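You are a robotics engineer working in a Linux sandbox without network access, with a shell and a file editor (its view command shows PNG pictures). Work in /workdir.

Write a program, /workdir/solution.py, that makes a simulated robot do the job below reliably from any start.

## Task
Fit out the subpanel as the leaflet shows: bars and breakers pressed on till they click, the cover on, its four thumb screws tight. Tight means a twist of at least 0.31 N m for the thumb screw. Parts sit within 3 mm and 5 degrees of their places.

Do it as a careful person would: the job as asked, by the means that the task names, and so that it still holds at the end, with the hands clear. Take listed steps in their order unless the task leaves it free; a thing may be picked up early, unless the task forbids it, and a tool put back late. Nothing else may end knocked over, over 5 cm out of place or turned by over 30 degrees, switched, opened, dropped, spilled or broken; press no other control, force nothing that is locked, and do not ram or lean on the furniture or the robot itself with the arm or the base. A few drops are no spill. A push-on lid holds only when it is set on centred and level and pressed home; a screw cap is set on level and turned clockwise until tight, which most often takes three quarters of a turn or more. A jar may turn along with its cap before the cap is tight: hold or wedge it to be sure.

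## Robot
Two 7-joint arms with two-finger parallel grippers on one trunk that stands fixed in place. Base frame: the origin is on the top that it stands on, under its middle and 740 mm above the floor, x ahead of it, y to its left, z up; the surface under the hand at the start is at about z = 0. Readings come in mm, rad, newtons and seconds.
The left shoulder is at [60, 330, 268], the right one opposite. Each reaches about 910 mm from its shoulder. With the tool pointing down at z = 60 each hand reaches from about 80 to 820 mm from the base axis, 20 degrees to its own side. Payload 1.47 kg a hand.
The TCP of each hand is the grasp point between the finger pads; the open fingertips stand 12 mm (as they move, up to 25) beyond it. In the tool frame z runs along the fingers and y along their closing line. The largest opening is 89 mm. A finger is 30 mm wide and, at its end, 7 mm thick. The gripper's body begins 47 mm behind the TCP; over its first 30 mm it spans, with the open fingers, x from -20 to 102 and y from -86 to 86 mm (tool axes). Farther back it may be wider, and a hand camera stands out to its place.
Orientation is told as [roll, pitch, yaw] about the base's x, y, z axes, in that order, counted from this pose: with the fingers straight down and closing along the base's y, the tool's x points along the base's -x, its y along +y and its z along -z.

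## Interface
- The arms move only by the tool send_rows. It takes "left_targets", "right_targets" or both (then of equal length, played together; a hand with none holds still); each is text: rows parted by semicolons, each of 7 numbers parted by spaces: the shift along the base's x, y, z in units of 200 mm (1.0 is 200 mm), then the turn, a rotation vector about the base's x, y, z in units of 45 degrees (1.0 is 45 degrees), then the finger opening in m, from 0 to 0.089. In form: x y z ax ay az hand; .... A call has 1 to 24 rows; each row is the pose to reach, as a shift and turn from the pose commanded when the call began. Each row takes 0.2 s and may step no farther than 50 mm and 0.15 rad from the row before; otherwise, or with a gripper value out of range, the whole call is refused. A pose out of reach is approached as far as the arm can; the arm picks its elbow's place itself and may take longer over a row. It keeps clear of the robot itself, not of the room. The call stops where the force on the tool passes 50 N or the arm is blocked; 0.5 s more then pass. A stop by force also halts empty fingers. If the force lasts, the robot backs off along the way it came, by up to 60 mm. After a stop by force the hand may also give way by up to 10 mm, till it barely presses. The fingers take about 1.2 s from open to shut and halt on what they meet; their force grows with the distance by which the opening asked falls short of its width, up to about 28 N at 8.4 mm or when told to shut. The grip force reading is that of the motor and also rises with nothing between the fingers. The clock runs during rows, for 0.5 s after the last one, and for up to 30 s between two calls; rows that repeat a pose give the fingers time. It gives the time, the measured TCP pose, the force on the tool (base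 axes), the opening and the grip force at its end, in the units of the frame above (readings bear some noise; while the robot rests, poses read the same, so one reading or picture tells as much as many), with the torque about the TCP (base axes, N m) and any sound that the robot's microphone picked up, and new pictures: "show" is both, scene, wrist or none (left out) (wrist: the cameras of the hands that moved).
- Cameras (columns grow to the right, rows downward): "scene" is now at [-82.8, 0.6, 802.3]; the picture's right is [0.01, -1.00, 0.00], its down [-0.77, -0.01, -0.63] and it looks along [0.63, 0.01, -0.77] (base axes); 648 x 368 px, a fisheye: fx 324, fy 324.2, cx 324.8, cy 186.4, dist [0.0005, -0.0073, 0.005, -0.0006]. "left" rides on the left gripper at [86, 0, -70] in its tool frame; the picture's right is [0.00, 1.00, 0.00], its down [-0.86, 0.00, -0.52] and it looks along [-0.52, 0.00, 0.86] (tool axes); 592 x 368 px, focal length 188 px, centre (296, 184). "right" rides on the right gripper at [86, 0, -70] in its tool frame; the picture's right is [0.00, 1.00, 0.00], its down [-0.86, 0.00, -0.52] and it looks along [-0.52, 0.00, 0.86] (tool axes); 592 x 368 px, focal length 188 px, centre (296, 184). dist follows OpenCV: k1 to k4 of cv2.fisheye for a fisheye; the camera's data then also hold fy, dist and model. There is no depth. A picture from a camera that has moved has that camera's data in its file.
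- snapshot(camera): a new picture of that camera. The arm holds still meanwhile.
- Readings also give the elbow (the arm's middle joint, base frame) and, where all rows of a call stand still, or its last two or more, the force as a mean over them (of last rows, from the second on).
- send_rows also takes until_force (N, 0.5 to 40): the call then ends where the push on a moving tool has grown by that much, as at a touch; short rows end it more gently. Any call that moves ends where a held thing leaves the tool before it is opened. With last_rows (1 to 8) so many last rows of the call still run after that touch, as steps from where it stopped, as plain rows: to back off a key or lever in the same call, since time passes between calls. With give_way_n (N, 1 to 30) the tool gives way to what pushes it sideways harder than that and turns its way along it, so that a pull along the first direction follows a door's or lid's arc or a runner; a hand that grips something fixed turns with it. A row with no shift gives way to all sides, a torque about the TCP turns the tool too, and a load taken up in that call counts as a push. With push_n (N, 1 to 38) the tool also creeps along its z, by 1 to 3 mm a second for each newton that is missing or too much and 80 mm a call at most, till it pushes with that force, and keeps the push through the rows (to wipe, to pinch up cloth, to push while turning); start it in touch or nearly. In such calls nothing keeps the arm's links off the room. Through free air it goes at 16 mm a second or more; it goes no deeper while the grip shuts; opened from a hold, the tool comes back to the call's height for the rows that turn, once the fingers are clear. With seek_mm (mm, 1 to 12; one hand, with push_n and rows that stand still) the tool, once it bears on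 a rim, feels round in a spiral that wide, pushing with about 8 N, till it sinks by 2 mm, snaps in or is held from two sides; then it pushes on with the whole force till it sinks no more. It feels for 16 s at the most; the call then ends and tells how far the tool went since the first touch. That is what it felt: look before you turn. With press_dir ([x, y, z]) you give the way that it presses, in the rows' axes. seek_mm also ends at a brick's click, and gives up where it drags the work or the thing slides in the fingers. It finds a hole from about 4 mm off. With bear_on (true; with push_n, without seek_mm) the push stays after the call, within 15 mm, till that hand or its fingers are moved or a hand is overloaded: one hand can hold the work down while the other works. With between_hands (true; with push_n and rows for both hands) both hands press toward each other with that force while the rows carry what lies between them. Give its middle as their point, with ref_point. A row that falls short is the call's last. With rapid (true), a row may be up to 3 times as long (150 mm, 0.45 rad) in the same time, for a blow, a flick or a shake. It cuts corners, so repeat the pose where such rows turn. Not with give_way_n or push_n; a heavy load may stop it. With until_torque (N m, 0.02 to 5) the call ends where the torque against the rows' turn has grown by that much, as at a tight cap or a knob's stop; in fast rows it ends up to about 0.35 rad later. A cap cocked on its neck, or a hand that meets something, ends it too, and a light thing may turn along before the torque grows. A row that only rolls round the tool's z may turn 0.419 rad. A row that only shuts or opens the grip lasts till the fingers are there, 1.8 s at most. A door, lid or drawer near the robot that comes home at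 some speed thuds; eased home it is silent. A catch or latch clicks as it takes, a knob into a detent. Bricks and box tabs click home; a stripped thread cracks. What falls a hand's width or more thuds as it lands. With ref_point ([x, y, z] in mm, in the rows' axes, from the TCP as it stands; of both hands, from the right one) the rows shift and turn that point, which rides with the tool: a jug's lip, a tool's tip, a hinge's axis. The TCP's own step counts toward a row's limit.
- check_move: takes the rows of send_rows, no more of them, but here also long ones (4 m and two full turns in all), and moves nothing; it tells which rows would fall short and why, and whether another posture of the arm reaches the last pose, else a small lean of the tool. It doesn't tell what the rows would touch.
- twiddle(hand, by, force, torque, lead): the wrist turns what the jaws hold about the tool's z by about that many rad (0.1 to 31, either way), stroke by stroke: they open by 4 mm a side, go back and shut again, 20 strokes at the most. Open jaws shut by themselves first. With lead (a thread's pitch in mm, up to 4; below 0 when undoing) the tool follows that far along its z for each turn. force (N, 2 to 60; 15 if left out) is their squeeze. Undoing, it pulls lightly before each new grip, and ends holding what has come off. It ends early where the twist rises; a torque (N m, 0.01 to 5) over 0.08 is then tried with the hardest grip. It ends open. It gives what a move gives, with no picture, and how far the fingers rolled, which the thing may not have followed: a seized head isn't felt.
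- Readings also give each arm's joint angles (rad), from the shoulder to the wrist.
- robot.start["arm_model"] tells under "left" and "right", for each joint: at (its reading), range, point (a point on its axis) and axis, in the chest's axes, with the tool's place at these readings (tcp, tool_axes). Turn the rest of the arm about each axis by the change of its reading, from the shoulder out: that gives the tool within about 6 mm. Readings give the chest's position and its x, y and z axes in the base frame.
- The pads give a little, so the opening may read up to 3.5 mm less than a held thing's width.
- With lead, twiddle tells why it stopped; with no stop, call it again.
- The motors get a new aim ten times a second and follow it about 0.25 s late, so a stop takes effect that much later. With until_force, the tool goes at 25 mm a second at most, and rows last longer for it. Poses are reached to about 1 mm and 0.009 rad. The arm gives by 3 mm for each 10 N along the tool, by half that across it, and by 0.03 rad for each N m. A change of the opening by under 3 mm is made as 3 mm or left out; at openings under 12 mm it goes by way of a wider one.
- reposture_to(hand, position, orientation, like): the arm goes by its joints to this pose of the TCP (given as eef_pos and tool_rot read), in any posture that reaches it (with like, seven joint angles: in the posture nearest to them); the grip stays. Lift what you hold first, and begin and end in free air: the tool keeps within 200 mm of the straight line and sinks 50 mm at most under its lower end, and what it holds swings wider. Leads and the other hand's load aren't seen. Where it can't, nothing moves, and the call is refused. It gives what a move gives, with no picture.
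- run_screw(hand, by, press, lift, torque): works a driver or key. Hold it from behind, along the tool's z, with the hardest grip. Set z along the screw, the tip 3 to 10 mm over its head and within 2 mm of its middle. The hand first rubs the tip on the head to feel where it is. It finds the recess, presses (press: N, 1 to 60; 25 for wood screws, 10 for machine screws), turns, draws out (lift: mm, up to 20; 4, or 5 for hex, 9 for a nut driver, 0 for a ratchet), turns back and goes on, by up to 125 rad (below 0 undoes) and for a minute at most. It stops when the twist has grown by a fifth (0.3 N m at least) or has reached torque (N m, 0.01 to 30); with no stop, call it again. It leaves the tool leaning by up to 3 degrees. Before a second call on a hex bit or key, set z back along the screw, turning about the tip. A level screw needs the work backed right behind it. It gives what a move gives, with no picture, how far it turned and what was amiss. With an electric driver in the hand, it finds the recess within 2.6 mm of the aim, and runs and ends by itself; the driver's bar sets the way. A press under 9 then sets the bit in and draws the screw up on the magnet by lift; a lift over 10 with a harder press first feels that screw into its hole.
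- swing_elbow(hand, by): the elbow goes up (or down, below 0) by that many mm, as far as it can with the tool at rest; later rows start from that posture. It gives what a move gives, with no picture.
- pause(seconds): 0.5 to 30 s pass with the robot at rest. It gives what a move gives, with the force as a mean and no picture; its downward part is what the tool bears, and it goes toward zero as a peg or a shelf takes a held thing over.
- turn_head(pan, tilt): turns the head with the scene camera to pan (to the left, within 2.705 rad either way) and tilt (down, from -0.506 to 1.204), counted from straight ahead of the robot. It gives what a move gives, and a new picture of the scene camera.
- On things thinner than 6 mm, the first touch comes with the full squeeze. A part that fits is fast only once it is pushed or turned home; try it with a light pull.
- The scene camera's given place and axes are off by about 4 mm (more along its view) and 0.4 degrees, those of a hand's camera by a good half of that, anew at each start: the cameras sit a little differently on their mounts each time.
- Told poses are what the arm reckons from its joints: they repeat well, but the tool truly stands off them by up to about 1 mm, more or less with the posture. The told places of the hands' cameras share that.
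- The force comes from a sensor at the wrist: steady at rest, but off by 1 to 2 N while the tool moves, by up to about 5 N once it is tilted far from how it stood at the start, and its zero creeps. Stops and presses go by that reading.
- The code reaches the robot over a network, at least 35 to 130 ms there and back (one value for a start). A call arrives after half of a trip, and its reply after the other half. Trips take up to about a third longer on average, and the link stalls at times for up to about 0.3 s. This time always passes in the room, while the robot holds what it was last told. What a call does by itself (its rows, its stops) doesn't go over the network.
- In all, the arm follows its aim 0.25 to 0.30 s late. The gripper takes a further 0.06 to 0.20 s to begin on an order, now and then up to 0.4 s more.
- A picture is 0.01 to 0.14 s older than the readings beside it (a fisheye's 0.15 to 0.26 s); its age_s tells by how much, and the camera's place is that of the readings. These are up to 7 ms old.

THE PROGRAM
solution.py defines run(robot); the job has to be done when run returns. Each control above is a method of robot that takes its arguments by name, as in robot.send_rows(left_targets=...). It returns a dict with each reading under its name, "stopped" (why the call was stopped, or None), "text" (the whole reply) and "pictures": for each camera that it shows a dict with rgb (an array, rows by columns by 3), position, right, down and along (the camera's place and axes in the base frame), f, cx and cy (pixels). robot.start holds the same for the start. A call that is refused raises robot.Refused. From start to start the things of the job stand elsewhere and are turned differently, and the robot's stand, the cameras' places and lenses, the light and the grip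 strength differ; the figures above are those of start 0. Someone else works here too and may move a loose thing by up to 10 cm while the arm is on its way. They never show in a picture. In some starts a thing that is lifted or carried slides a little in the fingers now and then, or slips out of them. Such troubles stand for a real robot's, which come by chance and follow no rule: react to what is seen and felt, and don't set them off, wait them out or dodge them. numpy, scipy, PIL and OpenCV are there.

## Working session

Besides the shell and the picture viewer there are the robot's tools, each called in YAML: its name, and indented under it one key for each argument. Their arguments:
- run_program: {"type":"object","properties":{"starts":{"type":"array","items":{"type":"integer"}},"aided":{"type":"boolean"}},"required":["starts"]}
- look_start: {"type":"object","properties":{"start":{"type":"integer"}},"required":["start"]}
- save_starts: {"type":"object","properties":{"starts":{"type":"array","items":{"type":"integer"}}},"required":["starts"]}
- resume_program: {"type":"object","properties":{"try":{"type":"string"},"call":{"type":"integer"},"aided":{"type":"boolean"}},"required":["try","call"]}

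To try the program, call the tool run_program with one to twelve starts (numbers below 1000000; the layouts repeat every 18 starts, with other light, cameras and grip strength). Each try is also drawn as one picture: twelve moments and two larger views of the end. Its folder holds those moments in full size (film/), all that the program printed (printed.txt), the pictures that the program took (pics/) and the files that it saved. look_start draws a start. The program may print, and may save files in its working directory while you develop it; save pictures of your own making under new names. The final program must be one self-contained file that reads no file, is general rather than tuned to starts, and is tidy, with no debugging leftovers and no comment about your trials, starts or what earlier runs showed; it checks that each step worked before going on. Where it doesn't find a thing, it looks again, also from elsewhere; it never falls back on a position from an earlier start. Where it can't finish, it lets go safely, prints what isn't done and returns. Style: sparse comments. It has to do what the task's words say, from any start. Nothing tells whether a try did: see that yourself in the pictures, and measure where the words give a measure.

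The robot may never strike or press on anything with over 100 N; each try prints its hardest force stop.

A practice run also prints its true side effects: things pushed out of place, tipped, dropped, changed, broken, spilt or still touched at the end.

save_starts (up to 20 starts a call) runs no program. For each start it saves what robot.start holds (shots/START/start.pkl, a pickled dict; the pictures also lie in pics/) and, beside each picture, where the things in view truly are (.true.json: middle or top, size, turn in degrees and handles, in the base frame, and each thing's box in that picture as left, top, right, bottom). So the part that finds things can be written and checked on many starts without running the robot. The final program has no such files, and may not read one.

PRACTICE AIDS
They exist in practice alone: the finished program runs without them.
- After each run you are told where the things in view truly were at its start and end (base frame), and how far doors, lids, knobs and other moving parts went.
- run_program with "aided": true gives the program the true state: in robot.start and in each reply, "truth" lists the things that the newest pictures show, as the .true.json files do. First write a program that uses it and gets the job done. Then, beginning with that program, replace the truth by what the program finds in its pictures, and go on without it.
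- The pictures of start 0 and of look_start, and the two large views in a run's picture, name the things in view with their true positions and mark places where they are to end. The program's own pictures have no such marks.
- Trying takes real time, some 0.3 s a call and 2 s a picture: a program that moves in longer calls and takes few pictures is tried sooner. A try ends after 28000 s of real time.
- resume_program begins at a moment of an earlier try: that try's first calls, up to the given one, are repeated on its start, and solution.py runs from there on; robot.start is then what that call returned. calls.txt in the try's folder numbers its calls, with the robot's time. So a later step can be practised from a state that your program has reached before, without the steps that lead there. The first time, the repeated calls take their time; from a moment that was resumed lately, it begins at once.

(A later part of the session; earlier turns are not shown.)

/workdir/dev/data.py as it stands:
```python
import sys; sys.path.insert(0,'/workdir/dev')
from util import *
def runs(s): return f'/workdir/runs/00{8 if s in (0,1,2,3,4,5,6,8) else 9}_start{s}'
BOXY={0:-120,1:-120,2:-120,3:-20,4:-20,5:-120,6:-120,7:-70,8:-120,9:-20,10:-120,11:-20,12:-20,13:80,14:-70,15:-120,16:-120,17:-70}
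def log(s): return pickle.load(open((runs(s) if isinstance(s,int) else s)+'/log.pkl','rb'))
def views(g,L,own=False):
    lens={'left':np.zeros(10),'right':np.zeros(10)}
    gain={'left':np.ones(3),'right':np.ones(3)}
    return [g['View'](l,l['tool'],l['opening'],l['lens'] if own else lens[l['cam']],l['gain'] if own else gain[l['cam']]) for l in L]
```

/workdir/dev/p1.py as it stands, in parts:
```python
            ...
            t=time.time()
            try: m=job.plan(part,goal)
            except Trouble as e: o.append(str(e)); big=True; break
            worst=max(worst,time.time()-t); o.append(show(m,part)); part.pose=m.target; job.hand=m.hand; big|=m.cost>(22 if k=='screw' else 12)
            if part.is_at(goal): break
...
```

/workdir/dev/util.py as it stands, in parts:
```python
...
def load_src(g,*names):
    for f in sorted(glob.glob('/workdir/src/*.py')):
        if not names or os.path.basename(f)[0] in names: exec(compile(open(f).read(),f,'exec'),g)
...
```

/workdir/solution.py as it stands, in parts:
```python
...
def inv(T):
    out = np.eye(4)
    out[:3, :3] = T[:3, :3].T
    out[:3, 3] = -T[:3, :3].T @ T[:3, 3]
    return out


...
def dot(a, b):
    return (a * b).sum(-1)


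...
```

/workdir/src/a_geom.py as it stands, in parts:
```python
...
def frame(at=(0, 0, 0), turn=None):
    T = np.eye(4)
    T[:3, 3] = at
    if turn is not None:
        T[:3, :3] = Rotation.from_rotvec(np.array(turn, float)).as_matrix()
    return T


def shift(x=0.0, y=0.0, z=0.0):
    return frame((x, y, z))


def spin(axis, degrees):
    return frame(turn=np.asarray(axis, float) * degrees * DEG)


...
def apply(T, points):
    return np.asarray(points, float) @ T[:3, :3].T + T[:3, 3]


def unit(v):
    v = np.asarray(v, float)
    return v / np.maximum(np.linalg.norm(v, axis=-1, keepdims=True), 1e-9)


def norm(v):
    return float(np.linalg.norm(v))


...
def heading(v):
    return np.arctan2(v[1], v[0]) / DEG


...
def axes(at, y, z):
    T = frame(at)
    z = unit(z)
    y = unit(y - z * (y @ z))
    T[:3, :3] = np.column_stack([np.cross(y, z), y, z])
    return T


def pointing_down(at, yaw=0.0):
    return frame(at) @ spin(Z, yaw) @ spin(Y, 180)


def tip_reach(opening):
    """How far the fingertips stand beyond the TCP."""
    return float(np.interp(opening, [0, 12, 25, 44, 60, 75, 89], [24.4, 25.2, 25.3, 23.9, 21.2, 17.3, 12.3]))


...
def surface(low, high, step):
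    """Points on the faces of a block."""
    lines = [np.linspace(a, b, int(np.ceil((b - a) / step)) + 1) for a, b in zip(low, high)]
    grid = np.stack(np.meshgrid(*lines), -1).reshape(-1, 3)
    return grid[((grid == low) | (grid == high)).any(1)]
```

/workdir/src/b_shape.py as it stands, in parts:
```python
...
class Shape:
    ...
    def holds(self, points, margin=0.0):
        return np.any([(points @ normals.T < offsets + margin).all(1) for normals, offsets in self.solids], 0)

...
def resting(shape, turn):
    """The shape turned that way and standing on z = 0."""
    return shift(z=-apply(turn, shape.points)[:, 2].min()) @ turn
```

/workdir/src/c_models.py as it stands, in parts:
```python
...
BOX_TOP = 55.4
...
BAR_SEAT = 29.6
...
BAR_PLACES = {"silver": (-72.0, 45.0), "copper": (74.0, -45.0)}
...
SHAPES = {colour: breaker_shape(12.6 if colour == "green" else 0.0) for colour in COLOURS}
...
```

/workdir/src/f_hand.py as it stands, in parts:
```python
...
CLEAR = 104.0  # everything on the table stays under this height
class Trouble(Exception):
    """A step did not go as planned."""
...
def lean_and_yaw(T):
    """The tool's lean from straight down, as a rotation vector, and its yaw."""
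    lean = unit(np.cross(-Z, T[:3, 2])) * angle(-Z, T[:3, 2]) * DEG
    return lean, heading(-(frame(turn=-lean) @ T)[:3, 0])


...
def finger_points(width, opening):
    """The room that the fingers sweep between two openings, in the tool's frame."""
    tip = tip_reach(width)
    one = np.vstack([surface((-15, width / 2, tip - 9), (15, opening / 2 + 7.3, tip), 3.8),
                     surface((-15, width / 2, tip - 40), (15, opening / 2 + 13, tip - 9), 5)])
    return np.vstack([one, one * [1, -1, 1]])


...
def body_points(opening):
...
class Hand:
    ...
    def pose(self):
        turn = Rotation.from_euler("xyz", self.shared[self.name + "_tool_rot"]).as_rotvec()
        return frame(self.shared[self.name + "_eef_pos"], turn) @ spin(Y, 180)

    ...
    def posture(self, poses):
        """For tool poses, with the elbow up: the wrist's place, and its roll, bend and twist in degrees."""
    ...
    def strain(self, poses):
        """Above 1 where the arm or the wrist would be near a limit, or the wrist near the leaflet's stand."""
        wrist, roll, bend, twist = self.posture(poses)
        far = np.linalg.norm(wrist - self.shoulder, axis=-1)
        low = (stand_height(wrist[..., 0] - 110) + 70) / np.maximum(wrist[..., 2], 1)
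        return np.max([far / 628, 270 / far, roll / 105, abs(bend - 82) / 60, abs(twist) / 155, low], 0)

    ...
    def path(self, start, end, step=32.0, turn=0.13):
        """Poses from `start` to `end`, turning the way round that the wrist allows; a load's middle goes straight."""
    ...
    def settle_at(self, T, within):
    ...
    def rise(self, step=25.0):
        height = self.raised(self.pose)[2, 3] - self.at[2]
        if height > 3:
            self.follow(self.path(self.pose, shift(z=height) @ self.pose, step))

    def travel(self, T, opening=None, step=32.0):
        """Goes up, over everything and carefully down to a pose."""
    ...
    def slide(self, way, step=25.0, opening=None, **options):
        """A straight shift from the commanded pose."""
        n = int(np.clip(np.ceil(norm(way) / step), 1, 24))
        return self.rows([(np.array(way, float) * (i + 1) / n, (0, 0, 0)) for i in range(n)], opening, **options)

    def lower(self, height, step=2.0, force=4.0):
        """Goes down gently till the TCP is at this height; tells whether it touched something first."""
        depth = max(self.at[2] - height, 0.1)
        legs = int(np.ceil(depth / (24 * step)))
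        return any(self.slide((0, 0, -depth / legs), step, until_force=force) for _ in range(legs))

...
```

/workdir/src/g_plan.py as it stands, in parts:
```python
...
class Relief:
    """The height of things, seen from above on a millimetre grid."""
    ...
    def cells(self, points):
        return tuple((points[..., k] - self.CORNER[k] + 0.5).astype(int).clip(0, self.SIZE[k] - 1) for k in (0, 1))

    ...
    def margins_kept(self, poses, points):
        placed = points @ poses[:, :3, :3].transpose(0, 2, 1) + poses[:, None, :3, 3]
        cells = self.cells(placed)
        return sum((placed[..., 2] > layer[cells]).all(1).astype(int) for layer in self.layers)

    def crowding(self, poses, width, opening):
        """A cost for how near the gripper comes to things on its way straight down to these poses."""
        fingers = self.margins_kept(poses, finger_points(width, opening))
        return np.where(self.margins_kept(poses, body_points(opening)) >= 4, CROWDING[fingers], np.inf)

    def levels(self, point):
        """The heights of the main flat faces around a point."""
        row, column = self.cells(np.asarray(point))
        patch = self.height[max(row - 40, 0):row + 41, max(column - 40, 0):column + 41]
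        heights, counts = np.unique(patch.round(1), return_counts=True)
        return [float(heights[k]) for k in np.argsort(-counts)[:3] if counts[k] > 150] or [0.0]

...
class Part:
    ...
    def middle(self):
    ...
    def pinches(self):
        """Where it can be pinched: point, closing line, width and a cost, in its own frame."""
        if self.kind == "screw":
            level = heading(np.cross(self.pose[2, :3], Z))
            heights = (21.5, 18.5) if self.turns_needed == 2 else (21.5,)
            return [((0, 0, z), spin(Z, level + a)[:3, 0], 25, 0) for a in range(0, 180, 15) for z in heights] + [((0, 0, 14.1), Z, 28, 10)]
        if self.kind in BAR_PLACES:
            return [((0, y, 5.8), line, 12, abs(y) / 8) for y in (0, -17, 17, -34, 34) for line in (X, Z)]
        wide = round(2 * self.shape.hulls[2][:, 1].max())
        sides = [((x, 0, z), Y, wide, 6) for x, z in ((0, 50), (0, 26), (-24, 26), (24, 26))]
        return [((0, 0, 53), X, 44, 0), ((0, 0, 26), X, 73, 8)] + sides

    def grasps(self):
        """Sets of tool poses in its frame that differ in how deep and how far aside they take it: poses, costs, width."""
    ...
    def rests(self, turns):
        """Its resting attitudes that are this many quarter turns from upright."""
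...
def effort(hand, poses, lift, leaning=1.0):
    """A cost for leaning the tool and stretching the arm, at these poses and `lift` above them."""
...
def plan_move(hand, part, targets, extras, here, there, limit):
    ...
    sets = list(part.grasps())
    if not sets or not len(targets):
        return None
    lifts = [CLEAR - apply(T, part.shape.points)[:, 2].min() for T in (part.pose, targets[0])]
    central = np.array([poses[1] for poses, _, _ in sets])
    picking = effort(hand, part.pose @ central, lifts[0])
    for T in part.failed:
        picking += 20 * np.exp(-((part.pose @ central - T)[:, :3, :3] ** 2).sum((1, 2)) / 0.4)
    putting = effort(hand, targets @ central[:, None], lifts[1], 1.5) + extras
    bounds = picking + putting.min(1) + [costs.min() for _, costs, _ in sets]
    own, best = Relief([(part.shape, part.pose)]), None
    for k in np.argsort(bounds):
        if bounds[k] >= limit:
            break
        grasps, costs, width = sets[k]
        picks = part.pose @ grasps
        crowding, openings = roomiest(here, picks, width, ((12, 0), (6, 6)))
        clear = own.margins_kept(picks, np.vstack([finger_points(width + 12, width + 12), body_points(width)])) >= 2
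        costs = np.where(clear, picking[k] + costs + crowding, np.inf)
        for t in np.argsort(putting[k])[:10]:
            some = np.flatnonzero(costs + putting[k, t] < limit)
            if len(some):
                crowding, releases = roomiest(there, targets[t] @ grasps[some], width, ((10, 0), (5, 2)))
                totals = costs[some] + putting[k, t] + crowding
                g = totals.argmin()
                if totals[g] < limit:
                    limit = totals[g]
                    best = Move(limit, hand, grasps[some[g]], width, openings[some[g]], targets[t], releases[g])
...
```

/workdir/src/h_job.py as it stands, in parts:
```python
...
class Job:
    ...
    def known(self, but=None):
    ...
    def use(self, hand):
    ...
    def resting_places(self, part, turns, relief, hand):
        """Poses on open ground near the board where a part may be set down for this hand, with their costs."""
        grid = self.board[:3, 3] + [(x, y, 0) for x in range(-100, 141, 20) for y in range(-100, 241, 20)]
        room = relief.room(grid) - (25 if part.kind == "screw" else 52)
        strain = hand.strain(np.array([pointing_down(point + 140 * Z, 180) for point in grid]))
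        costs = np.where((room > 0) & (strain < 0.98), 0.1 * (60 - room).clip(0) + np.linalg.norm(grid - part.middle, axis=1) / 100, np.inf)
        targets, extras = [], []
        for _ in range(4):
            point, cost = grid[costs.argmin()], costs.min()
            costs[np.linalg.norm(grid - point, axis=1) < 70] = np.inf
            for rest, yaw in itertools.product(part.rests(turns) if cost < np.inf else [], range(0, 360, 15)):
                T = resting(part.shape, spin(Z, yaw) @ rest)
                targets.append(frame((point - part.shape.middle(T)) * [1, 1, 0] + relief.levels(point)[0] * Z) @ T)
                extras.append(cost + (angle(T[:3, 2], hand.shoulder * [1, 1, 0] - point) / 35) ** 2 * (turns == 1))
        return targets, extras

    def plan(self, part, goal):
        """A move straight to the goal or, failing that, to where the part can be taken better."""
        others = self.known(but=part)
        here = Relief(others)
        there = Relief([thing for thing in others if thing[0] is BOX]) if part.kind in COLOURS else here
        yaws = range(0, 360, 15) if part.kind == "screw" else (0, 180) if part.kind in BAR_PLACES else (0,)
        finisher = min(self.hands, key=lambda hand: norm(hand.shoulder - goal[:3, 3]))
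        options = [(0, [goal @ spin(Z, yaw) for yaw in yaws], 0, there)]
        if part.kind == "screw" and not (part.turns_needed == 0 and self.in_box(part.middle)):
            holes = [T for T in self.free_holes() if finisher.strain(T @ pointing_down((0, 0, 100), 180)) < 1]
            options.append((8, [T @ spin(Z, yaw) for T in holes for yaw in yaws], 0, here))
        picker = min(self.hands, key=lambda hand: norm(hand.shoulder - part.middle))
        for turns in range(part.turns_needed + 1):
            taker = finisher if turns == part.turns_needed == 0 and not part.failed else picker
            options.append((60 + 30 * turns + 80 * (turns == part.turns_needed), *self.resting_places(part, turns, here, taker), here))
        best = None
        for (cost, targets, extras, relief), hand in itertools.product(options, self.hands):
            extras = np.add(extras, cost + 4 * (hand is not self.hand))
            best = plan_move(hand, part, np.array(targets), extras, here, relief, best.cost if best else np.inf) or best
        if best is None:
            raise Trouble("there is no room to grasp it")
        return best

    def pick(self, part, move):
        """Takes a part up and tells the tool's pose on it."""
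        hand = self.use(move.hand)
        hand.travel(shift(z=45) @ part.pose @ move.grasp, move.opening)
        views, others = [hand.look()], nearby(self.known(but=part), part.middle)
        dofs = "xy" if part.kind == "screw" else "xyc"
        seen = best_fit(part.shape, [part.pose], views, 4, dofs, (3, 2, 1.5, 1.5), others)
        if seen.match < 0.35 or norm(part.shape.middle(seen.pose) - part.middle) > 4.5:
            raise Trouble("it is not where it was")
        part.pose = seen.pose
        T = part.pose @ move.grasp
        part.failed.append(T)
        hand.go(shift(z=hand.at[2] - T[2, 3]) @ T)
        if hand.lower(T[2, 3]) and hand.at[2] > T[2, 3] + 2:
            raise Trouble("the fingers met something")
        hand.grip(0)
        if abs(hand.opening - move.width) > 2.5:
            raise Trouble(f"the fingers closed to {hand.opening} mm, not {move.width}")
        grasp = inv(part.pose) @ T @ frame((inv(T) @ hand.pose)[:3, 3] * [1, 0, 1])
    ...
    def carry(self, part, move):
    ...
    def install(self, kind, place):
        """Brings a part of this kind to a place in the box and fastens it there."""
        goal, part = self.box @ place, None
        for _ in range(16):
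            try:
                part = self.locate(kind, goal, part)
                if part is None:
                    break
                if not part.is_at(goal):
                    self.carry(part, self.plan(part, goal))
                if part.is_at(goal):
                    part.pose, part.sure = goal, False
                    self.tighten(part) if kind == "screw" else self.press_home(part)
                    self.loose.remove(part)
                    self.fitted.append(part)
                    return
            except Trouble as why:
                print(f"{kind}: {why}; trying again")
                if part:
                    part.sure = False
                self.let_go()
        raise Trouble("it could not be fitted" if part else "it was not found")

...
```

View /workdir/v/m.png

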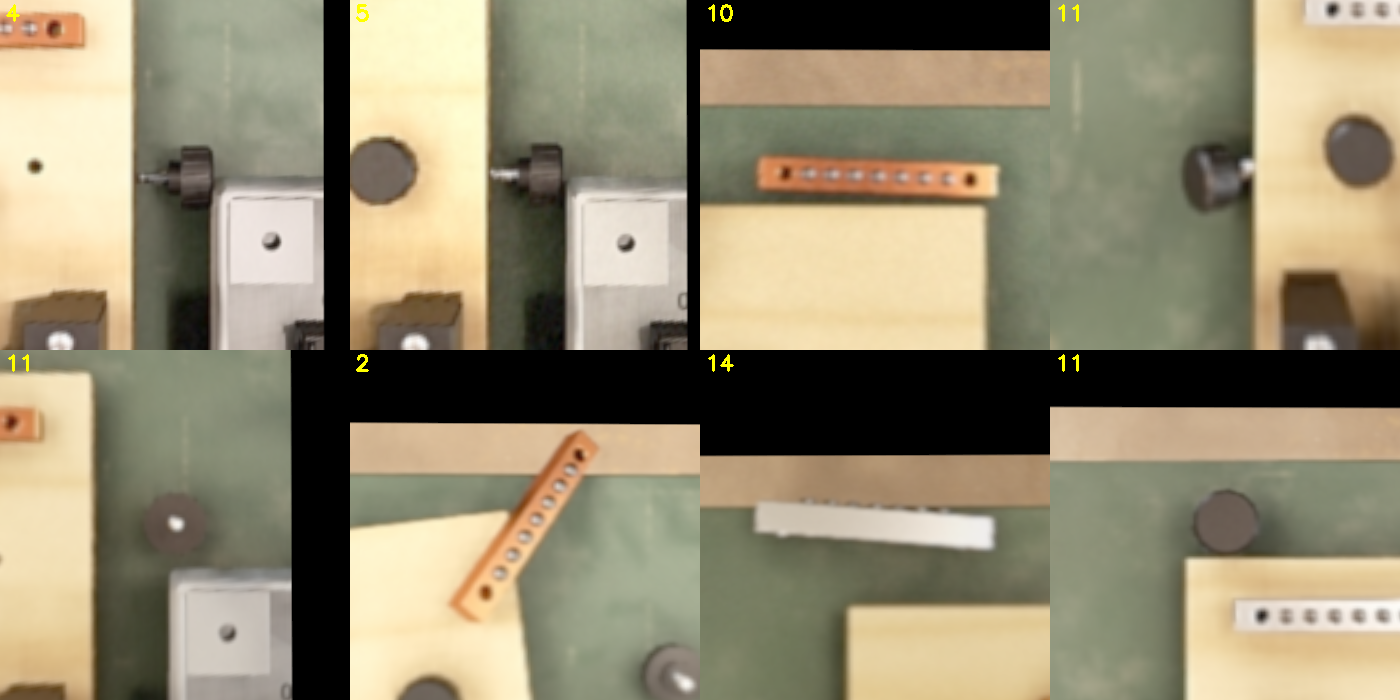

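```bash
cd /workdir && python3 - <<'E'
p='src/g_plan.py'; s=open(p).read()
a=s.index('            heights = (21.5, 18.5)'); b=s.index('        if self.kind in BAR_PLACES:\n            return [((0, y, 5.8)')
s=s[:a]+'''            height, width = (3.5, 5) if self.turns_needed == 2 else (21.5, 25)
            return [((0, 0, height), spin(Z, level + a)[:3, 0], width, 0) for a in range(0, 180, 15)] + [((0, 0, 14.1), Z, 28, 10)]
'''+s[b:]
s=s.replace("finger_points(width + 12, width + 12), body_points(width)","finger_points(width + 6, width + 12), body_points(width)")
s+='''

def pushes(hand, part, relief):
    """Ways to slide a hemmed-in part over the table with shut fingertips: first tool pose and travel, shortest first."""
    points = apply(part.pose, part.shape.points)
    body = apply(part.pose, np.vstack([surface(hull.min(0), hull.max(0), 6) for hull in part.shape.hulls]))
    body = body[part.shape.holds(apply(inv(part.pose), body), 0.5)] + 2 * Z
    body = body[body[:, 2] > relief.height[relief.cells(body)]]
    ahead = heading(part.pose[:3, 1])
    for length, turn in itertools.product((30, 50, 80, 120), (0, 180, 90, 270, 45, 135, 225, 315)):
        way = spin(Z, ahead + turn)[:3, 0]
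        slides = np.arange(0, length + 1, 5)[:, None, None] * way
        if (relief.height[relief.cells(body + slides)] > body[:, 2]).any() or (part.middle + length * way)[0] > 680:
            continue
        best = (np.inf, None)
        for yaw, aside in itertools.product((0, 90, 180, 270), range(-12, 13, 3)):
            half_along, half_across = (15, 7) if yaw % 180 == 0 else (13, 15)
            behind = dot(points - part.middle, way).min() - half_along - 5
            at = part.middle + behind * way + aside * np.cross(Z, way)
            T = pointing_down((*at[:2], points[:, 2].min() + 4 + tip_reach(0)), heading(way) + yaw)
            poses = np.array([frame(slide[0]) @ T for slide in slides] + [frame((length + 5) * way) @ T])
            cost = (relief.crowding(poses, 0, 0) + effort(hand, poses, CLEAR)).max() + abs(aside)
            if abs(aside) < half_across and cost < best[0]:
                best = (cost, T)
        if best[1] is not None:
            yield best[1], length * way
'''
open(p,'w').write(s)
E
cat > dev/p2.py <<'E'
import sys,time; sys.path.insert(0,'/workdir/dev')
from data import *
load_src(globals())
h=Hand(None,'left',{}); flat=Relief([])
part=Part('silver',shift(568,448,0)@resting(SHAPES['silver'],spin(Z,100)@spin(X,90))); print(part.pose,part.turns_needed)
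targets=np.array([shift(520,430,0)@spin(Z,y) for y in range(0,360,15)])
for poses,costs,w in part.grasps():
    a=part.pose@poses[1]; e=effort(h,a[None],100)[0]; f=effort(h,targets@poses[1],100)
    if np.isfinite(e+f.min()):
        t=f.argmin(); own=Relief([(part.shape,part.pose)])
        print(poses[1][:3,3].round(),'%.0f %.0f'%(e,f.min()),own.margins_kept(part.pose@poses,finger_points(w+6,w+12))[-6:],own.margins_kept(part.pose@poses,body_points(w))[-6:],flat.margins_kept(targets[t]@poses,finger_points(w,w+10))[-6:],flat.margins_kept(targets[t]@poses,body_points(w+10))[-6:])
E
python3 dev/p2.py | head -30
```

```text
[[ -0.17  -0.     0.98 568.  ]
 [  0.98  -0.     0.17 448.  ]
 [  0.     1.     0.    45.8 ]
 [  0.     0.     0.     1.  ]] 1
[ 0. 19. 14.] 6 26 [2 2 2 2 2 2] [0 0 0 5 5 4] [0 0 0 3 2 1] [0 0 0 5 5 4]
[ 0. 18. 16.] 10 22 [2 2 2 2 2 2] [0 0 0 5 5 5] [0 0 0 3 2 0] [0 0 0 5 5 5]
[ 0.  2. 14.] 6 27 [2 2 2 2 2 2] [0 0 0 5 5 4] [0 0 0 3 2 1] [0 0 0 5 5 4]
[ 0.  1. 16.] 10 22 [2 2 2 2 2 2] [0 0 0 5 5 5] [0 0 0 3 2 0] [0 0 0 5 5 5]
[ 0. 36. 14.] 7 26 [2 2 2 2 2 2] [5 5 4 5 5 4] [0 0 0 3 2 1] [0 0 0 5 5 4]
[ 0. 35. 16.] 10 22 [2 2 2 2 2 2] [5 5 5 5 5 5] [0 0 0 3 2 0] [0 0 0 5 5 5]
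[  0. -15.  14.] 6 27 [2 2 2 0 0 0] [0 0 0 5 5 4] [0 0 0 3 2 1] [0 0 0 5 5 4]
[  0. -16.  16.] 10 22 [2 2 2 0 0 0] [0 0 0 5 5 5] [0 0 0 3 2 0] [0 0 0 5 5 5]
[ 0. 53. 14.] 7 26 [2 2 2 2 2 2] [5 5 5 5 5 5] [0 0 0 3 2 1] [0 0 0 5 5 4]
[ 0. 52. 16.] 11 22 [2 2 2 2 2 2] [5 5 5 5 5 5] [0 0 0 3 2 0] [0 0 0 5 5 5]
```

```bash
cd /workdir && cat > dev/p2.py <<'E'
import sys,time; sys.path.insert(0,'/workdir/dev')
from data import *
load_src(globals())
P=pickle.load(open('v/parts.pkl','rb'))
class Rb: start={}
job=Job(Rb); job.box,job.board,parts=P[2]; job.loose=[Part(k,T) for k,T in parts]
part=[p for p in job.loose if p.kind=='silver'][0]; goal=job.box@shift(-72,45,BAR_SEAT)
m=job.plan(part,goal); part.pose=m.target; print(part.pose,part.turns_needed); h=job.left
here=Relief(job.known(but=part)); targets,ex=job.resting_places(part,0,here,h); targets=np.array(targets); print(len(targets),targets[::24,:3,3])
for poses,costs,w in part.grasps():
    a=part.pose@poses[1]; e=effort(h,a[None],100)[0]; f=effort(h,targets@poses[1],100)
    if abs(poses[1][0,3])<1 and abs(poses[1][1,3])>30 and poses[1][2,3]>12: print(poses[1][:3,3].round(),'%.0f %.0f'%(e,f.min()),[np.round(x) for x in h.posture(a)],h.strain(a).round(2))
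E
python3 dev/p2.py | head -40
```

```text
[[  0.5    0.    -0.87 488.07]
 [ -0.87   0.    -0.5  450.2 ]
 [  0.     1.     0.    45.8 ]
 [  0.     0.     0.     1.  ]] 1
96 [[463.04 447.3    0.  ]
 [543.04 447.3    0.  ]
 [623.04 447.3    0.  ]
 [423.04 387.3    0.  ]]
[ 0. 36. 14.] inf 21 [array([328., 430., 293.]), np.float64(44.0), np.float64(6.0), np.float64(55.0)] 1.26
[ 0. 35. 16.] inf 17 [array([301., 406., 269.]), np.float64(37.0), np.float64(10.0), np.float64(47.0)] 1.19
[ 0. 33. 18.] inf 13 [array([337., 438., 299.]), np.float64(111.0), np.float64(9.0), np.float64(122.0)] 1.22
[ 0. 32. 20.] inf 10 [array([345., 405., 301.]), np.float64(142.0), np.float64(18.0), np.float64(155.0)] 1.35
[ 0. 36. 14.] inf 24 [array([328., 430., 293.]), np.float64(44.0), np.float64(6.0), np.float64(-125.0)] 1.26
[ 0. 35. 16.] inf 19 [array([301., 406., 269.]), np.float64(37.0), np.float64(10.0), np.float64(-133.0)] 1.19
[ 0. 33. 18.] inf 15 [array([337., 438., 299.]), np.float64(111.0), np.float64(9.0), np.float64(-58.0)] 1.22
[ 0. 32. 20.] inf 10 [array([345., 405., 301.]), np.float64(142.0), np.float64(18.0), np.float64(-25.0)] 1.35
[ 0. 53. 14.] inf 21 [array([324., 414., 305.]), np.float64(31.0), np.float64(9.0), np.float64(42.0)] 1.21
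[ 0. 52. 16.] inf 17 [array([299., 393., 281.]), np.float64(28.0), np.float64(10.0), np.float64(36.0)] 1.19
[ 0. 50. 18.] inf 13 [array([311., 435., 298.]), np.float64(86.0), np.float64(9.0), np.float64(97.0)] 1.22
[ 0. 49. 20.] inf 10 [array([340., 409., 315.]), np.float64(138.0), np.float64(15.0), np.float64(149.0)] 1.31
[ 0. 47. 22.] inf 7 [array([324., 385., 299.]), np.float64(146.0), np.float64(26.0), np.float64(160.0)] 1.39
[ 0. 44. 24.] inf 5 [array([306., 365., 278.]), np.float64(149.0), np.float64(39.0), np.float64(167.0)] 1.42
[ 0. 42. 25.] inf 3 [array([288., 348., 252.]), np.float64(150.0), np.float64(53.0), np.float64(171.0)] 1.43
[ 0. 53. 14.] inf 24 [array([324., 414., 305.]), np.float64(31.0), np.float64(9.0), np.float64(-138.0)] 1.21
[ 0. 52. 16.] inf 19 [array([299., 393., 281.]), np.float64(28.0), np.float64(10.0), np.float64(-144.0)] 1.19
[ 0. 50. 18.] inf 15 [array([311., 435., 298.]), np.float64(86.0), np.float64(9.0), np.float64(-83.0)] 1.22
[ 0. 49. 20.] inf 11 [array([340., 409., 315.]), np.float64(138.0), np.float64(15.0), np.float64(-31.0)] 1.31
[ 0. 47. 22.] inf 7 [array([324., 385., 299.]), np.float64(146.0), np.float64(26.0), np.float64(-20.0)] 1.39
[ 0. 44. 24.] inf 5 [array([306., 365., 278.]), np.float64(149.0), np.float64(39.0), np.float64(-13.0)] 1.42
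[ 0. 42. 25.] inf 3 [array([288., 348., 252.]), np.float64(150.0), np.float64(53.0), np.float64(-9.0)] 1.43
```

```bash
cd /workdir && python3 - <<'E'
p='src/h_job.py'; s=open(p).read()
a=s.index("        targets, extras = [], []\n        for _ in range(4):"); b=s.index("    def plan(self")
s=s[:a]+'''        targets, extras = [], []
        for _ in range(5):
            point, cost = grid[costs.argmin()], costs.min()
            costs[np.linalg.norm(grid - point, axis=1) < 70] = np.inf
            for rest, yaw in itertools.product(part.rests(turns) if cost < np.inf else [], range(0, 360, 15)):
                T = resting(part.shape, spin(Z, yaw) @ rest)
                targets.append(frame((point - part.shape.middle(T)) * [1, 1, 0] + relief.levels(point)[0] * Z) @ T)
                extras.append(cost)
        if turns == 1 and targets:
            next_grasps = [[axes(T[:3, 3] + 40 * Z, side * np.cross(T[:3, 2], Z), -Z - T[:3, 2]) for side in (1, -1)] for T in targets]
            extras += effort(hand, np.array(next_grasps), 80).min(1).clip(0, 50) - 10
        return targets, extras

'''+s[b:]
s=s.replace('''        if best is None:
            raise Trouble("there is no room to grasp it")
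        return best
''','''        return best

    def push_free(self, part, goal):
        """Slides a part that the fingers cannot get round to where they can."""
        hand, start = min(self.hands, key=lambda hand: norm(hand.shoulder - part.middle)), part.pose
        for T, way in itertools.islice(pushes(hand, part, Relief(self.known(but=part))), 8):
            part.pose = frame(way) @ start
            if self.plan(part, goal):
                part.sure = False
                self.use(hand).travel(shift(z=40) @ T, 0)
                hand.settle_at(shift(z=40) @ T, 0.5)
                if hand.lower(T[2, 3]):
                    raise Trouble("the fingers met something")
                hand.slide(way + 5 * unit(way), 2.5, until_force=8)
                hand.slide(-3 * unit(way))
                hand.rise()
                return
        part.pose = start
        raise Trouble("there is no room to grasp it")
''')
s=s.replace('''                    self.carry(part, self.plan(part, goal))
''','''                    move = self.plan(part, goal)
                    self.carry(part, move) if move else self.push_free(part, goal)
''')
open(p,'w').write(s)
p='dev/p1.py'; s=open(p).read()
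s=s.replace('''            try: m=job.plan(part,goal)
            except Trouble as e: o.append(str(e)); big=True; break
''','''            m=job.plan(part,goal)
            if m is None:
                big=True; st=part.pose
                for T,way in itertools.islice(pushes(job.left,part,Relief(job.known(but=part))),8):
                    part.pose=frame(way)@st
                    if job.plan(part,goal): o.append('push %s from %s yaw %d'%(way.round(),T[:3,3].round(),lean_and_yaw(T)[1])); break
                else: o.append('no room'); break
                continue
''')
open(p,'w').write(s)
E
(timeout 550 python3 -u dev/p1.py "[1,2,4,5]" > v/a.txt & timeout 550 python3 -u dev/p1.py "[9,10,12,14,15,17]" > v/b.txt; wait; cat v/a.txt v/b.txt | grep -v "copper t0 | l c.. 0/" | grep -v '^   [0-9]*s worst [012]' | grep -v green)
```

```text
start 1
   screw t180 | l c134 29/179>60/90 w5+12@(578,435,12) | l c43 22/89>67/29 w25+12@(414,27,51)
start 2
   silver t89 | l c130 52/122>37/-120 w12+12@(478,450,45) | l c35 52/149>37/89 w12+12@(425,-74,29)
   copper t27 | no room
   screw t180 | l c204 0/165>0/165 w5+12@(583,187,45) | l c133 29/-180>60/75 w5+12@(586,200,30) | l c43 22/75>67/44 w25+12@(415,28,51)
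start 4
   screw t89 | no room
start 5
   screw t85 | no room
   screw t180 | l c134 29/-179>60/-75 w5+12@(596,411,12) | l c34 59/105>29/-149 w25+12@(414,28,50)
start 9
   screw t180 | l c203 0/165>0/165 w5+12@(574,526,28) | l c133 29/-180>60/104 w5+12@(571,540,12) | l c44 22/104>67/44 w25+12@(416,129,51)
start 10
   copper t0 | no room
   screw t89 | no room
start 12
   screw t89 | l c58 22/-132>67/45 w25+12@(414,127,50)
start 14
   silver t84 | l c127 46/-92>37/59 w12+12@(657,490,45) | l c32 52/-30>37/90 w12+12@(424,-25,29)
   copper t92 | no room
start 15
   silver t22 | l c14 22/-91>0/90 w12+12@(425,-75,29)
   screw t89 | l c36 67/89>22/-149 w25+12@(414,27,50)
start 17
   screw t180 | l c137 22/-179>67/104 w5+12@(606,487,12) | l c43 22/104>67/44 w25+12@(416,78,51)
```

```bash
cd /workdir && python3 - <<'E'
p='src/g_plan.py'; s=open(p).read()
s=s.replace('''finger_points(width + 6, width + 12), body_points(width)])) >= 2
''','''finger_points(width + 12, width + 12), body_points(width)])) >= 2
        clear &= [not part.shape.holds(apply(grasp, finger_points(width + 2, width + 6)), 0.5).any() for grasp in grasps]
''')
s=s.replace("lifts[1], 1.5)","lifts[1], 2.5 if part.kind == \"screw\" else 1.2)")
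a=s.index('def pushes(')
s=s[:a]+'''def pushes(hand, part, relief):
    """Ways to slide a hemmed-in part over the table with shut fingertips: first tool pose and travel, shortest first."""
    points = apply(part.pose, part.shape.points)
    low, high = points.min(0), points.max(0)
    core = np.mgrid[tuple(slice(a, b, 3) for a, b in zip(low, high))].reshape(3, -1).T
    core = core[part.shape.holds(apply(inv(part.pose), core), -1.5)]
    for length, turn in itertools.product((30, 50, 80, 120), (0, 180, 90, 270, 45, 135, 225, 315)):
        way = spin(Z, heading(part.pose[:3, 1]) + turn)[:3, 0]
        slides = np.arange(0, length + 6, 5)[:, None] * way
        blocked = (relief.height[relief.cells(core + slides[:, None])] > core[:, 2] + 1).any()
        if blocked or part.middle[0] + length * way[0] > max(680, part.middle[0] + 5):
            continue
        choices = []
        for (yaw, half, asides), height in itertools.product(((0, 15, (0, -3, 3, -5, 5)), (90, 13, (0, -6, 6, -11, 11))), (0.3, 0.65)):
            behind = part.middle + (dot(points - part.middle, way).min() - half - 5) * way
            behind[2] = low[2] + height * min(high[2] - low[2], 26) + tip_reach(0)
            for aside, flip in itertools.product(asides, (0, 180)):
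                T = pointing_down(behind + aside * np.cross(Z, way), heading(way) + yaw + flip)
                poses = np.array([frame(slide) @ T for slide in slides])
                choices.append(((relief.crowding(poses, 0, 0) + effort(hand, poses, CLEAR)).max() + abs(aside) + 8 * height, T))
        cost, T = min(choices, key=lambda choice: choice[0])
        if cost < np.inf:
            yield T, length * way
'''
open(p,'w').write(s)
p='src/h_job.py'; s=open(p).read()
s=s.replace("-Z - T[:3, 2]) for side","-Z - 1.6 * T[:3, 2]) for side")
open(p,'w').write(s)
E
(timeout 550 python3 -u dev/p1.py "[1,2,4,5]" > v/a.txt & timeout 550 python3 -u dev/p1.py "[9,10,12,14,15,17]" > v/b.txt; wait; cat v/a.txt v/b.txt | grep -v "copper t0 | l c.. 0/" | grep -v '^   [0-9]*s worst [012]' | grep -v green)
```

```text
start 1
   screw t180 | l c157 29/179>60/90 w5+12@(578,435,12) | l c64 22/89>67/29 w25+12@(414,27,51)
start 2
   silver t89 | l c134 52/122>37/165 w12+12@(484,452,45) | l c38 52/-105>37/89 w12+12@(425,-74,29)
   copper t27 | l c34 17/141>15/89 w12+12@(571,-164,29)
   screw t180 | l c204 0/165>0/165 w5+12@(583,187,45) | l c156 29/-180>60/75 w5+12@(586,200,30) | r c55 52/-105>37/-45 w25+12@(415,28,51)
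start 4
   screw t89 | no room
start 5
   screw t85 | no room
   screw t180 | l c157 29/-179>60/-75 w5+12@(596,411,12) | l c38 67/105>22/-149 w25+12@(414,28,50)
start 9
   screw t180 | l c203 0/165>0/165 w5+12@(574,526,28) | l c156 29/-180>60/104 w5+12@(571,540,12) | l c65 37/-75>52/-150 w25+12@(416,129,51)
start 10
   copper t0 | push [ -1. -30.   0.] from [694. 183.  28.] yaw -91 | l c30 0/-91>0/89 w12+12@(570,-165,29)
   screw t89 | no room
start 12
   screw t89 | l c79 22/-132>67/45 w25+12@(414,127,50)
start 14
   silver t84 | l c131 46/-92>37/-120 w12+12@(447,495,45) | l c29 52/149>37/90 w12+12@(424,-25,29)
   copper t92 | no room
   screw t56 | l c26 33/135>22/-134 w25+12@(413,77,50)
start 15
   silver t22 | l c14 22/-91>0/90 w12+12@(425,-75,29)
   screw t89 | l c39 67/89>22/-149 w25+12@(414,27,50)
start 17
   screw t180 | l c165 22/-179>67/104 w5+12@(606,487,12) | l c63 61/-83>30/-90 w25+12@(416,78,51)
```

```bash
cd /workdir && cat > dev/p2.py <<'E'
import sys,time; sys.path.insert(0,'/workdir/dev')
from data import *
load_src(globals())
P=pickle.load(open('v/parts.pkl','rb'))
class Rb: start={}
job=Job(Rb); job.box,job.board,parts=P[4]; job.loose=[Part(k,T) for k,T in parts if k=='screw']; job.cover=job.box@shift(z=BOX_TOP)
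part=[p for p in job.loose if p.turns_needed][0]; print(part.pose, job.box[:3,3]); h=job.left
r=Relief(job.known(but=part))
for T,w in pushes(h,part,r): print(T[:3,3],w)
for z in (8,16):
  for dy in (-3,0,3):
    T=pointing_down(part.middle*[1,1,0]+[-33,dy,z+24.4],180); print(z,dy,r.margins_kept(T[None],finger_points(0,0)),r.margins_kept(T[None],body_points(0)))
E
python3 dev/p2.py | head -40
```

```text
[[ -0.     1.    -0.   597.02]
 [ -0.    -0.    -1.   172.62]
 [ -1.     0.     0.    12.22]
 [  0.     0.     0.     1.  ]] [496.53 -20.67   0.  ]
8 -3 [0] [0]
8 0 [2] [0]
8 3 [2] [0]
16 -3 [0] [0]
16 0 [2] [0]
16 3 [3] [0]
```

```bash
cd /workdir && python3 - <<'E'
p='src/g_plan.py'; s=open(p).read()
s=s.replace("(0.3, 0.65)):","(0.3, 0.5)):")
s=s.replace('''            for aside, flip in itertools.product(asides, (0, 180)):
                T = pointing_down(behind + aside * np.cross(Z, way), heading(way) + yaw + flip)
                poses = np.array([frame(slide) @ T for slide in slides])
''','''            for aside, flip, lean in itertools.product(asides, (0, 180), (0, -22, 22)):
                T = frame(behind + aside * np.cross(Z, way)) @ spin(way, lean) @ pointing_down(tip_reach(0) * Z, heading(way) + yaw + flip)
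                poses = np.array([frame(slide) @ T for slide in slides[::2]])
''').replace("min(high[2] - low[2], 26) + tip_reach(0)","min(high[2] - low[2], 26)")
s=s.replace('''        for (yaw, half, asides), height in''','''        for (yaw, half, asides), height in''')
open(p,'w').write(s)
p='src/h_job.py'; s=open(p).read()
s=s.replace('''            next_grasps = [[axes(T[:3, 3] + 40 * Z, side * np.cross(T[:3, 2], Z), -Z - 1.6 * T[:3, 2]) for side in (1, -1)] for T in targets]
            extras += effort(hand, np.array(next_grasps), 80).min(1).clip(0, 50) - 10
''','''            nexts = np.array([[axes(part.shape.middle(T) + 8 * Z, side * np.cross(T[:3, 2], Z), -Z - 1.6 * T[:3, 2]) @ shift(z=-22)
                               for T in targets] for side in (1, -1)])
            costs = [effort(hand, poses, 90) + 50 * (relief.margins_kept(poses, body_points(40)) < 4) for poses in nexts]
            extras += np.min(costs, 0).clip(0, 60) - 15
''')
open(p,'w').write(s)
E
(timeout 550 python3 -u dev/p1.py "[1,2,4,5]" > v/a.txt & timeout 550 python3 -u dev/p1.py "[9,10,12,14,17]" > v/b.txt; wait; cat v/a.txt v/b.txt | grep -v "copper t0 | l c.. 0/" | grep -v '^   [0-9]*s worst [012]' | grep -v green)
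```

```text
start 1
   screw t180 | l c155 29/179>60/-75 w5+12@(582,407,12) | l c39 67/105>22/-150 w25+12@(414,27,51)
start 2
   silver t89 | l c131 52/122>37/-120 w12+12@(478,450,45) | l c33 52/149>37/89 w12+12@(425,-74,29)
   copper t27 | l c34 17/141>15/89 w12+12@(571,-164,29)
   screw t180 | l c204 0/165>0/165 w5+12@(583,187,45) | l c155 29/-180>60/-90 w5+12@(603,253,30) | l c38 67/89>22/-150 w25+12@(415,28,51)
start 4
   screw t89 | push [30. -0.  0.] from [566. 168.  35.] yaw 89 | l c201 14/89>15/-105 w25+6@(568,250,30) | l c38 67/74>22/-150 w25+12@(413,127,50)
start 5
   screw t85 | no room
   screw t180 | l c155 29/-179>60/-75 w5+12@(596,411,12) | l c38 67/105>22/-149 w25+12@(414,28,50)
start 9
   screw t180 | l c203 0/165>0/165 w5+12@(574,526,28) | l c154 29/-180>60/104 w5+12@(571,540,12) | l c65 37/-75>52/-150 w25+12@(416,129,51)
start 10
   copper t0 | push [ -1. -30.   0.] from [694. 183.  28.] yaw -91 | l c30 0/-91>0/89 w12+12@(570,-165,29)
   screw t89 | no room
start 12
   screw t89 | l c79 22/-132>67/45 w25+12@(414,127,50)
start 14
   silver t84 | l c127 46/-92>37/-120 w12+12@(447,495,45) | l c29 52/149>37/90 w12+12@(424,-25,29)
   copper t92 | no room
   screw t56 | l c26 33/135>22/-134 w25+12@(413,77,50)
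start 17
   screw t180 | l c161 22/-179>67/104 w5+12@(606,487,12) | l c63 61/-83>30/-90 w25+12@(416,78,51)
```

```bash
cd /workdir && ls src dev runs && wc -l src/* && cat dev/build.sh && cat dev/dbg.py
```

```text
dev:
a.py
ba.py
base.py
build.sh
c1.py
c2.py
c3.py
c4.py
c5.py
c6.py
c7.py
crop.py
data.py
dbg.py
e1.py
e2.py
e3.py
g1.py
l1.py
leaf.py
lens0.pkl
m1.py
m2.py
m3.py
meas.py
mont.py
ortho.py
p1.py
p2.py
t1.py
t2.py
t3.py
t4.py
t5.py
tri.py
util.py

runs:
002_start1
003_start0
004_start0
005_start0
006_start0
007_start0
008_start0
008_start1
008_start2
008_start3
008_start4
008_start5
008_start6
008_start7
008_start8
009_start10
009_start11
009_start12
009_start13
009_start14
009_start15
009_start16
009_start17
009_start7
009_start9
010_start0
011_start6
011_start9

src:
a_geom.py
b_shape.py
c_models.py
d_view.py
e_find.py
f_hand.py
g_plan.py
h_job.py
  109 src/a_geom.py
   95 src/b_shape.py
  142 src/c_models.py
  195 src/d_view.py
  279 src/e_find.py
  226 src/f_hand.py
  197 src/g_plan.py
  492 src/h_job.py
 1735 total
#!/bin/bash
# build.sh [extra dev files]
cd /workdir; cat src/*.py "$@" > solution.py; python3 -m py_compile solution.py


import pickle as _pk, time as _time
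_LOG = []
_TAG = ['']
def _look2(self):
    picture = self.call("snapshot", camera=self.name)["pictures"][self.name]
    v = View(picture, self.pose, self.opening, self.lens, self.gain)
    v.n = len(_LOG)
    import sys
    who = '<'.join(sys._getframe(k).f_code.co_name for k in (1, 2))
    _LOG.append(dict(picture, tool=self.pose, opening=self.opening, cam=self.name, lens=self.lens.copy(), gain=self.gain.copy(), tag=_TAG[0] or who, truth=self.shared.get('truth'), clock=self.shared['clock'], joints=self.shared[self.name + '_joint angles'], elbow=self.shared[self.name + '_elbow']))
    return v
Hand.look = _look2
def _dump(): _pk.dump(_LOG, open('log.pkl', 'wb'))
np.set_printoptions(precision=2, suppress=True, linewidth=200)
def say(h, tag=''):
    extra = [l for l in h.shared['text'].splitlines() if not l.startswith(('clock', 'left_', 'right_', 'chest', 'head', 'truth', 'pictures', 'left joints', 'right joints', 'stops so'))]
    lean, yaw = lean_and_yaw(h.pose)
    print('%.0f' % h.shared['clock'], tag, h.name[0], h.at, (lean[:2] / DEG).round(1), 'yaw %.1f' % yaw, 'F', h.force, 'T', h.torque, 'op', h.opening, [e[:(38 if e.startswith('stopped in row') else 300)] for e in extra])
```

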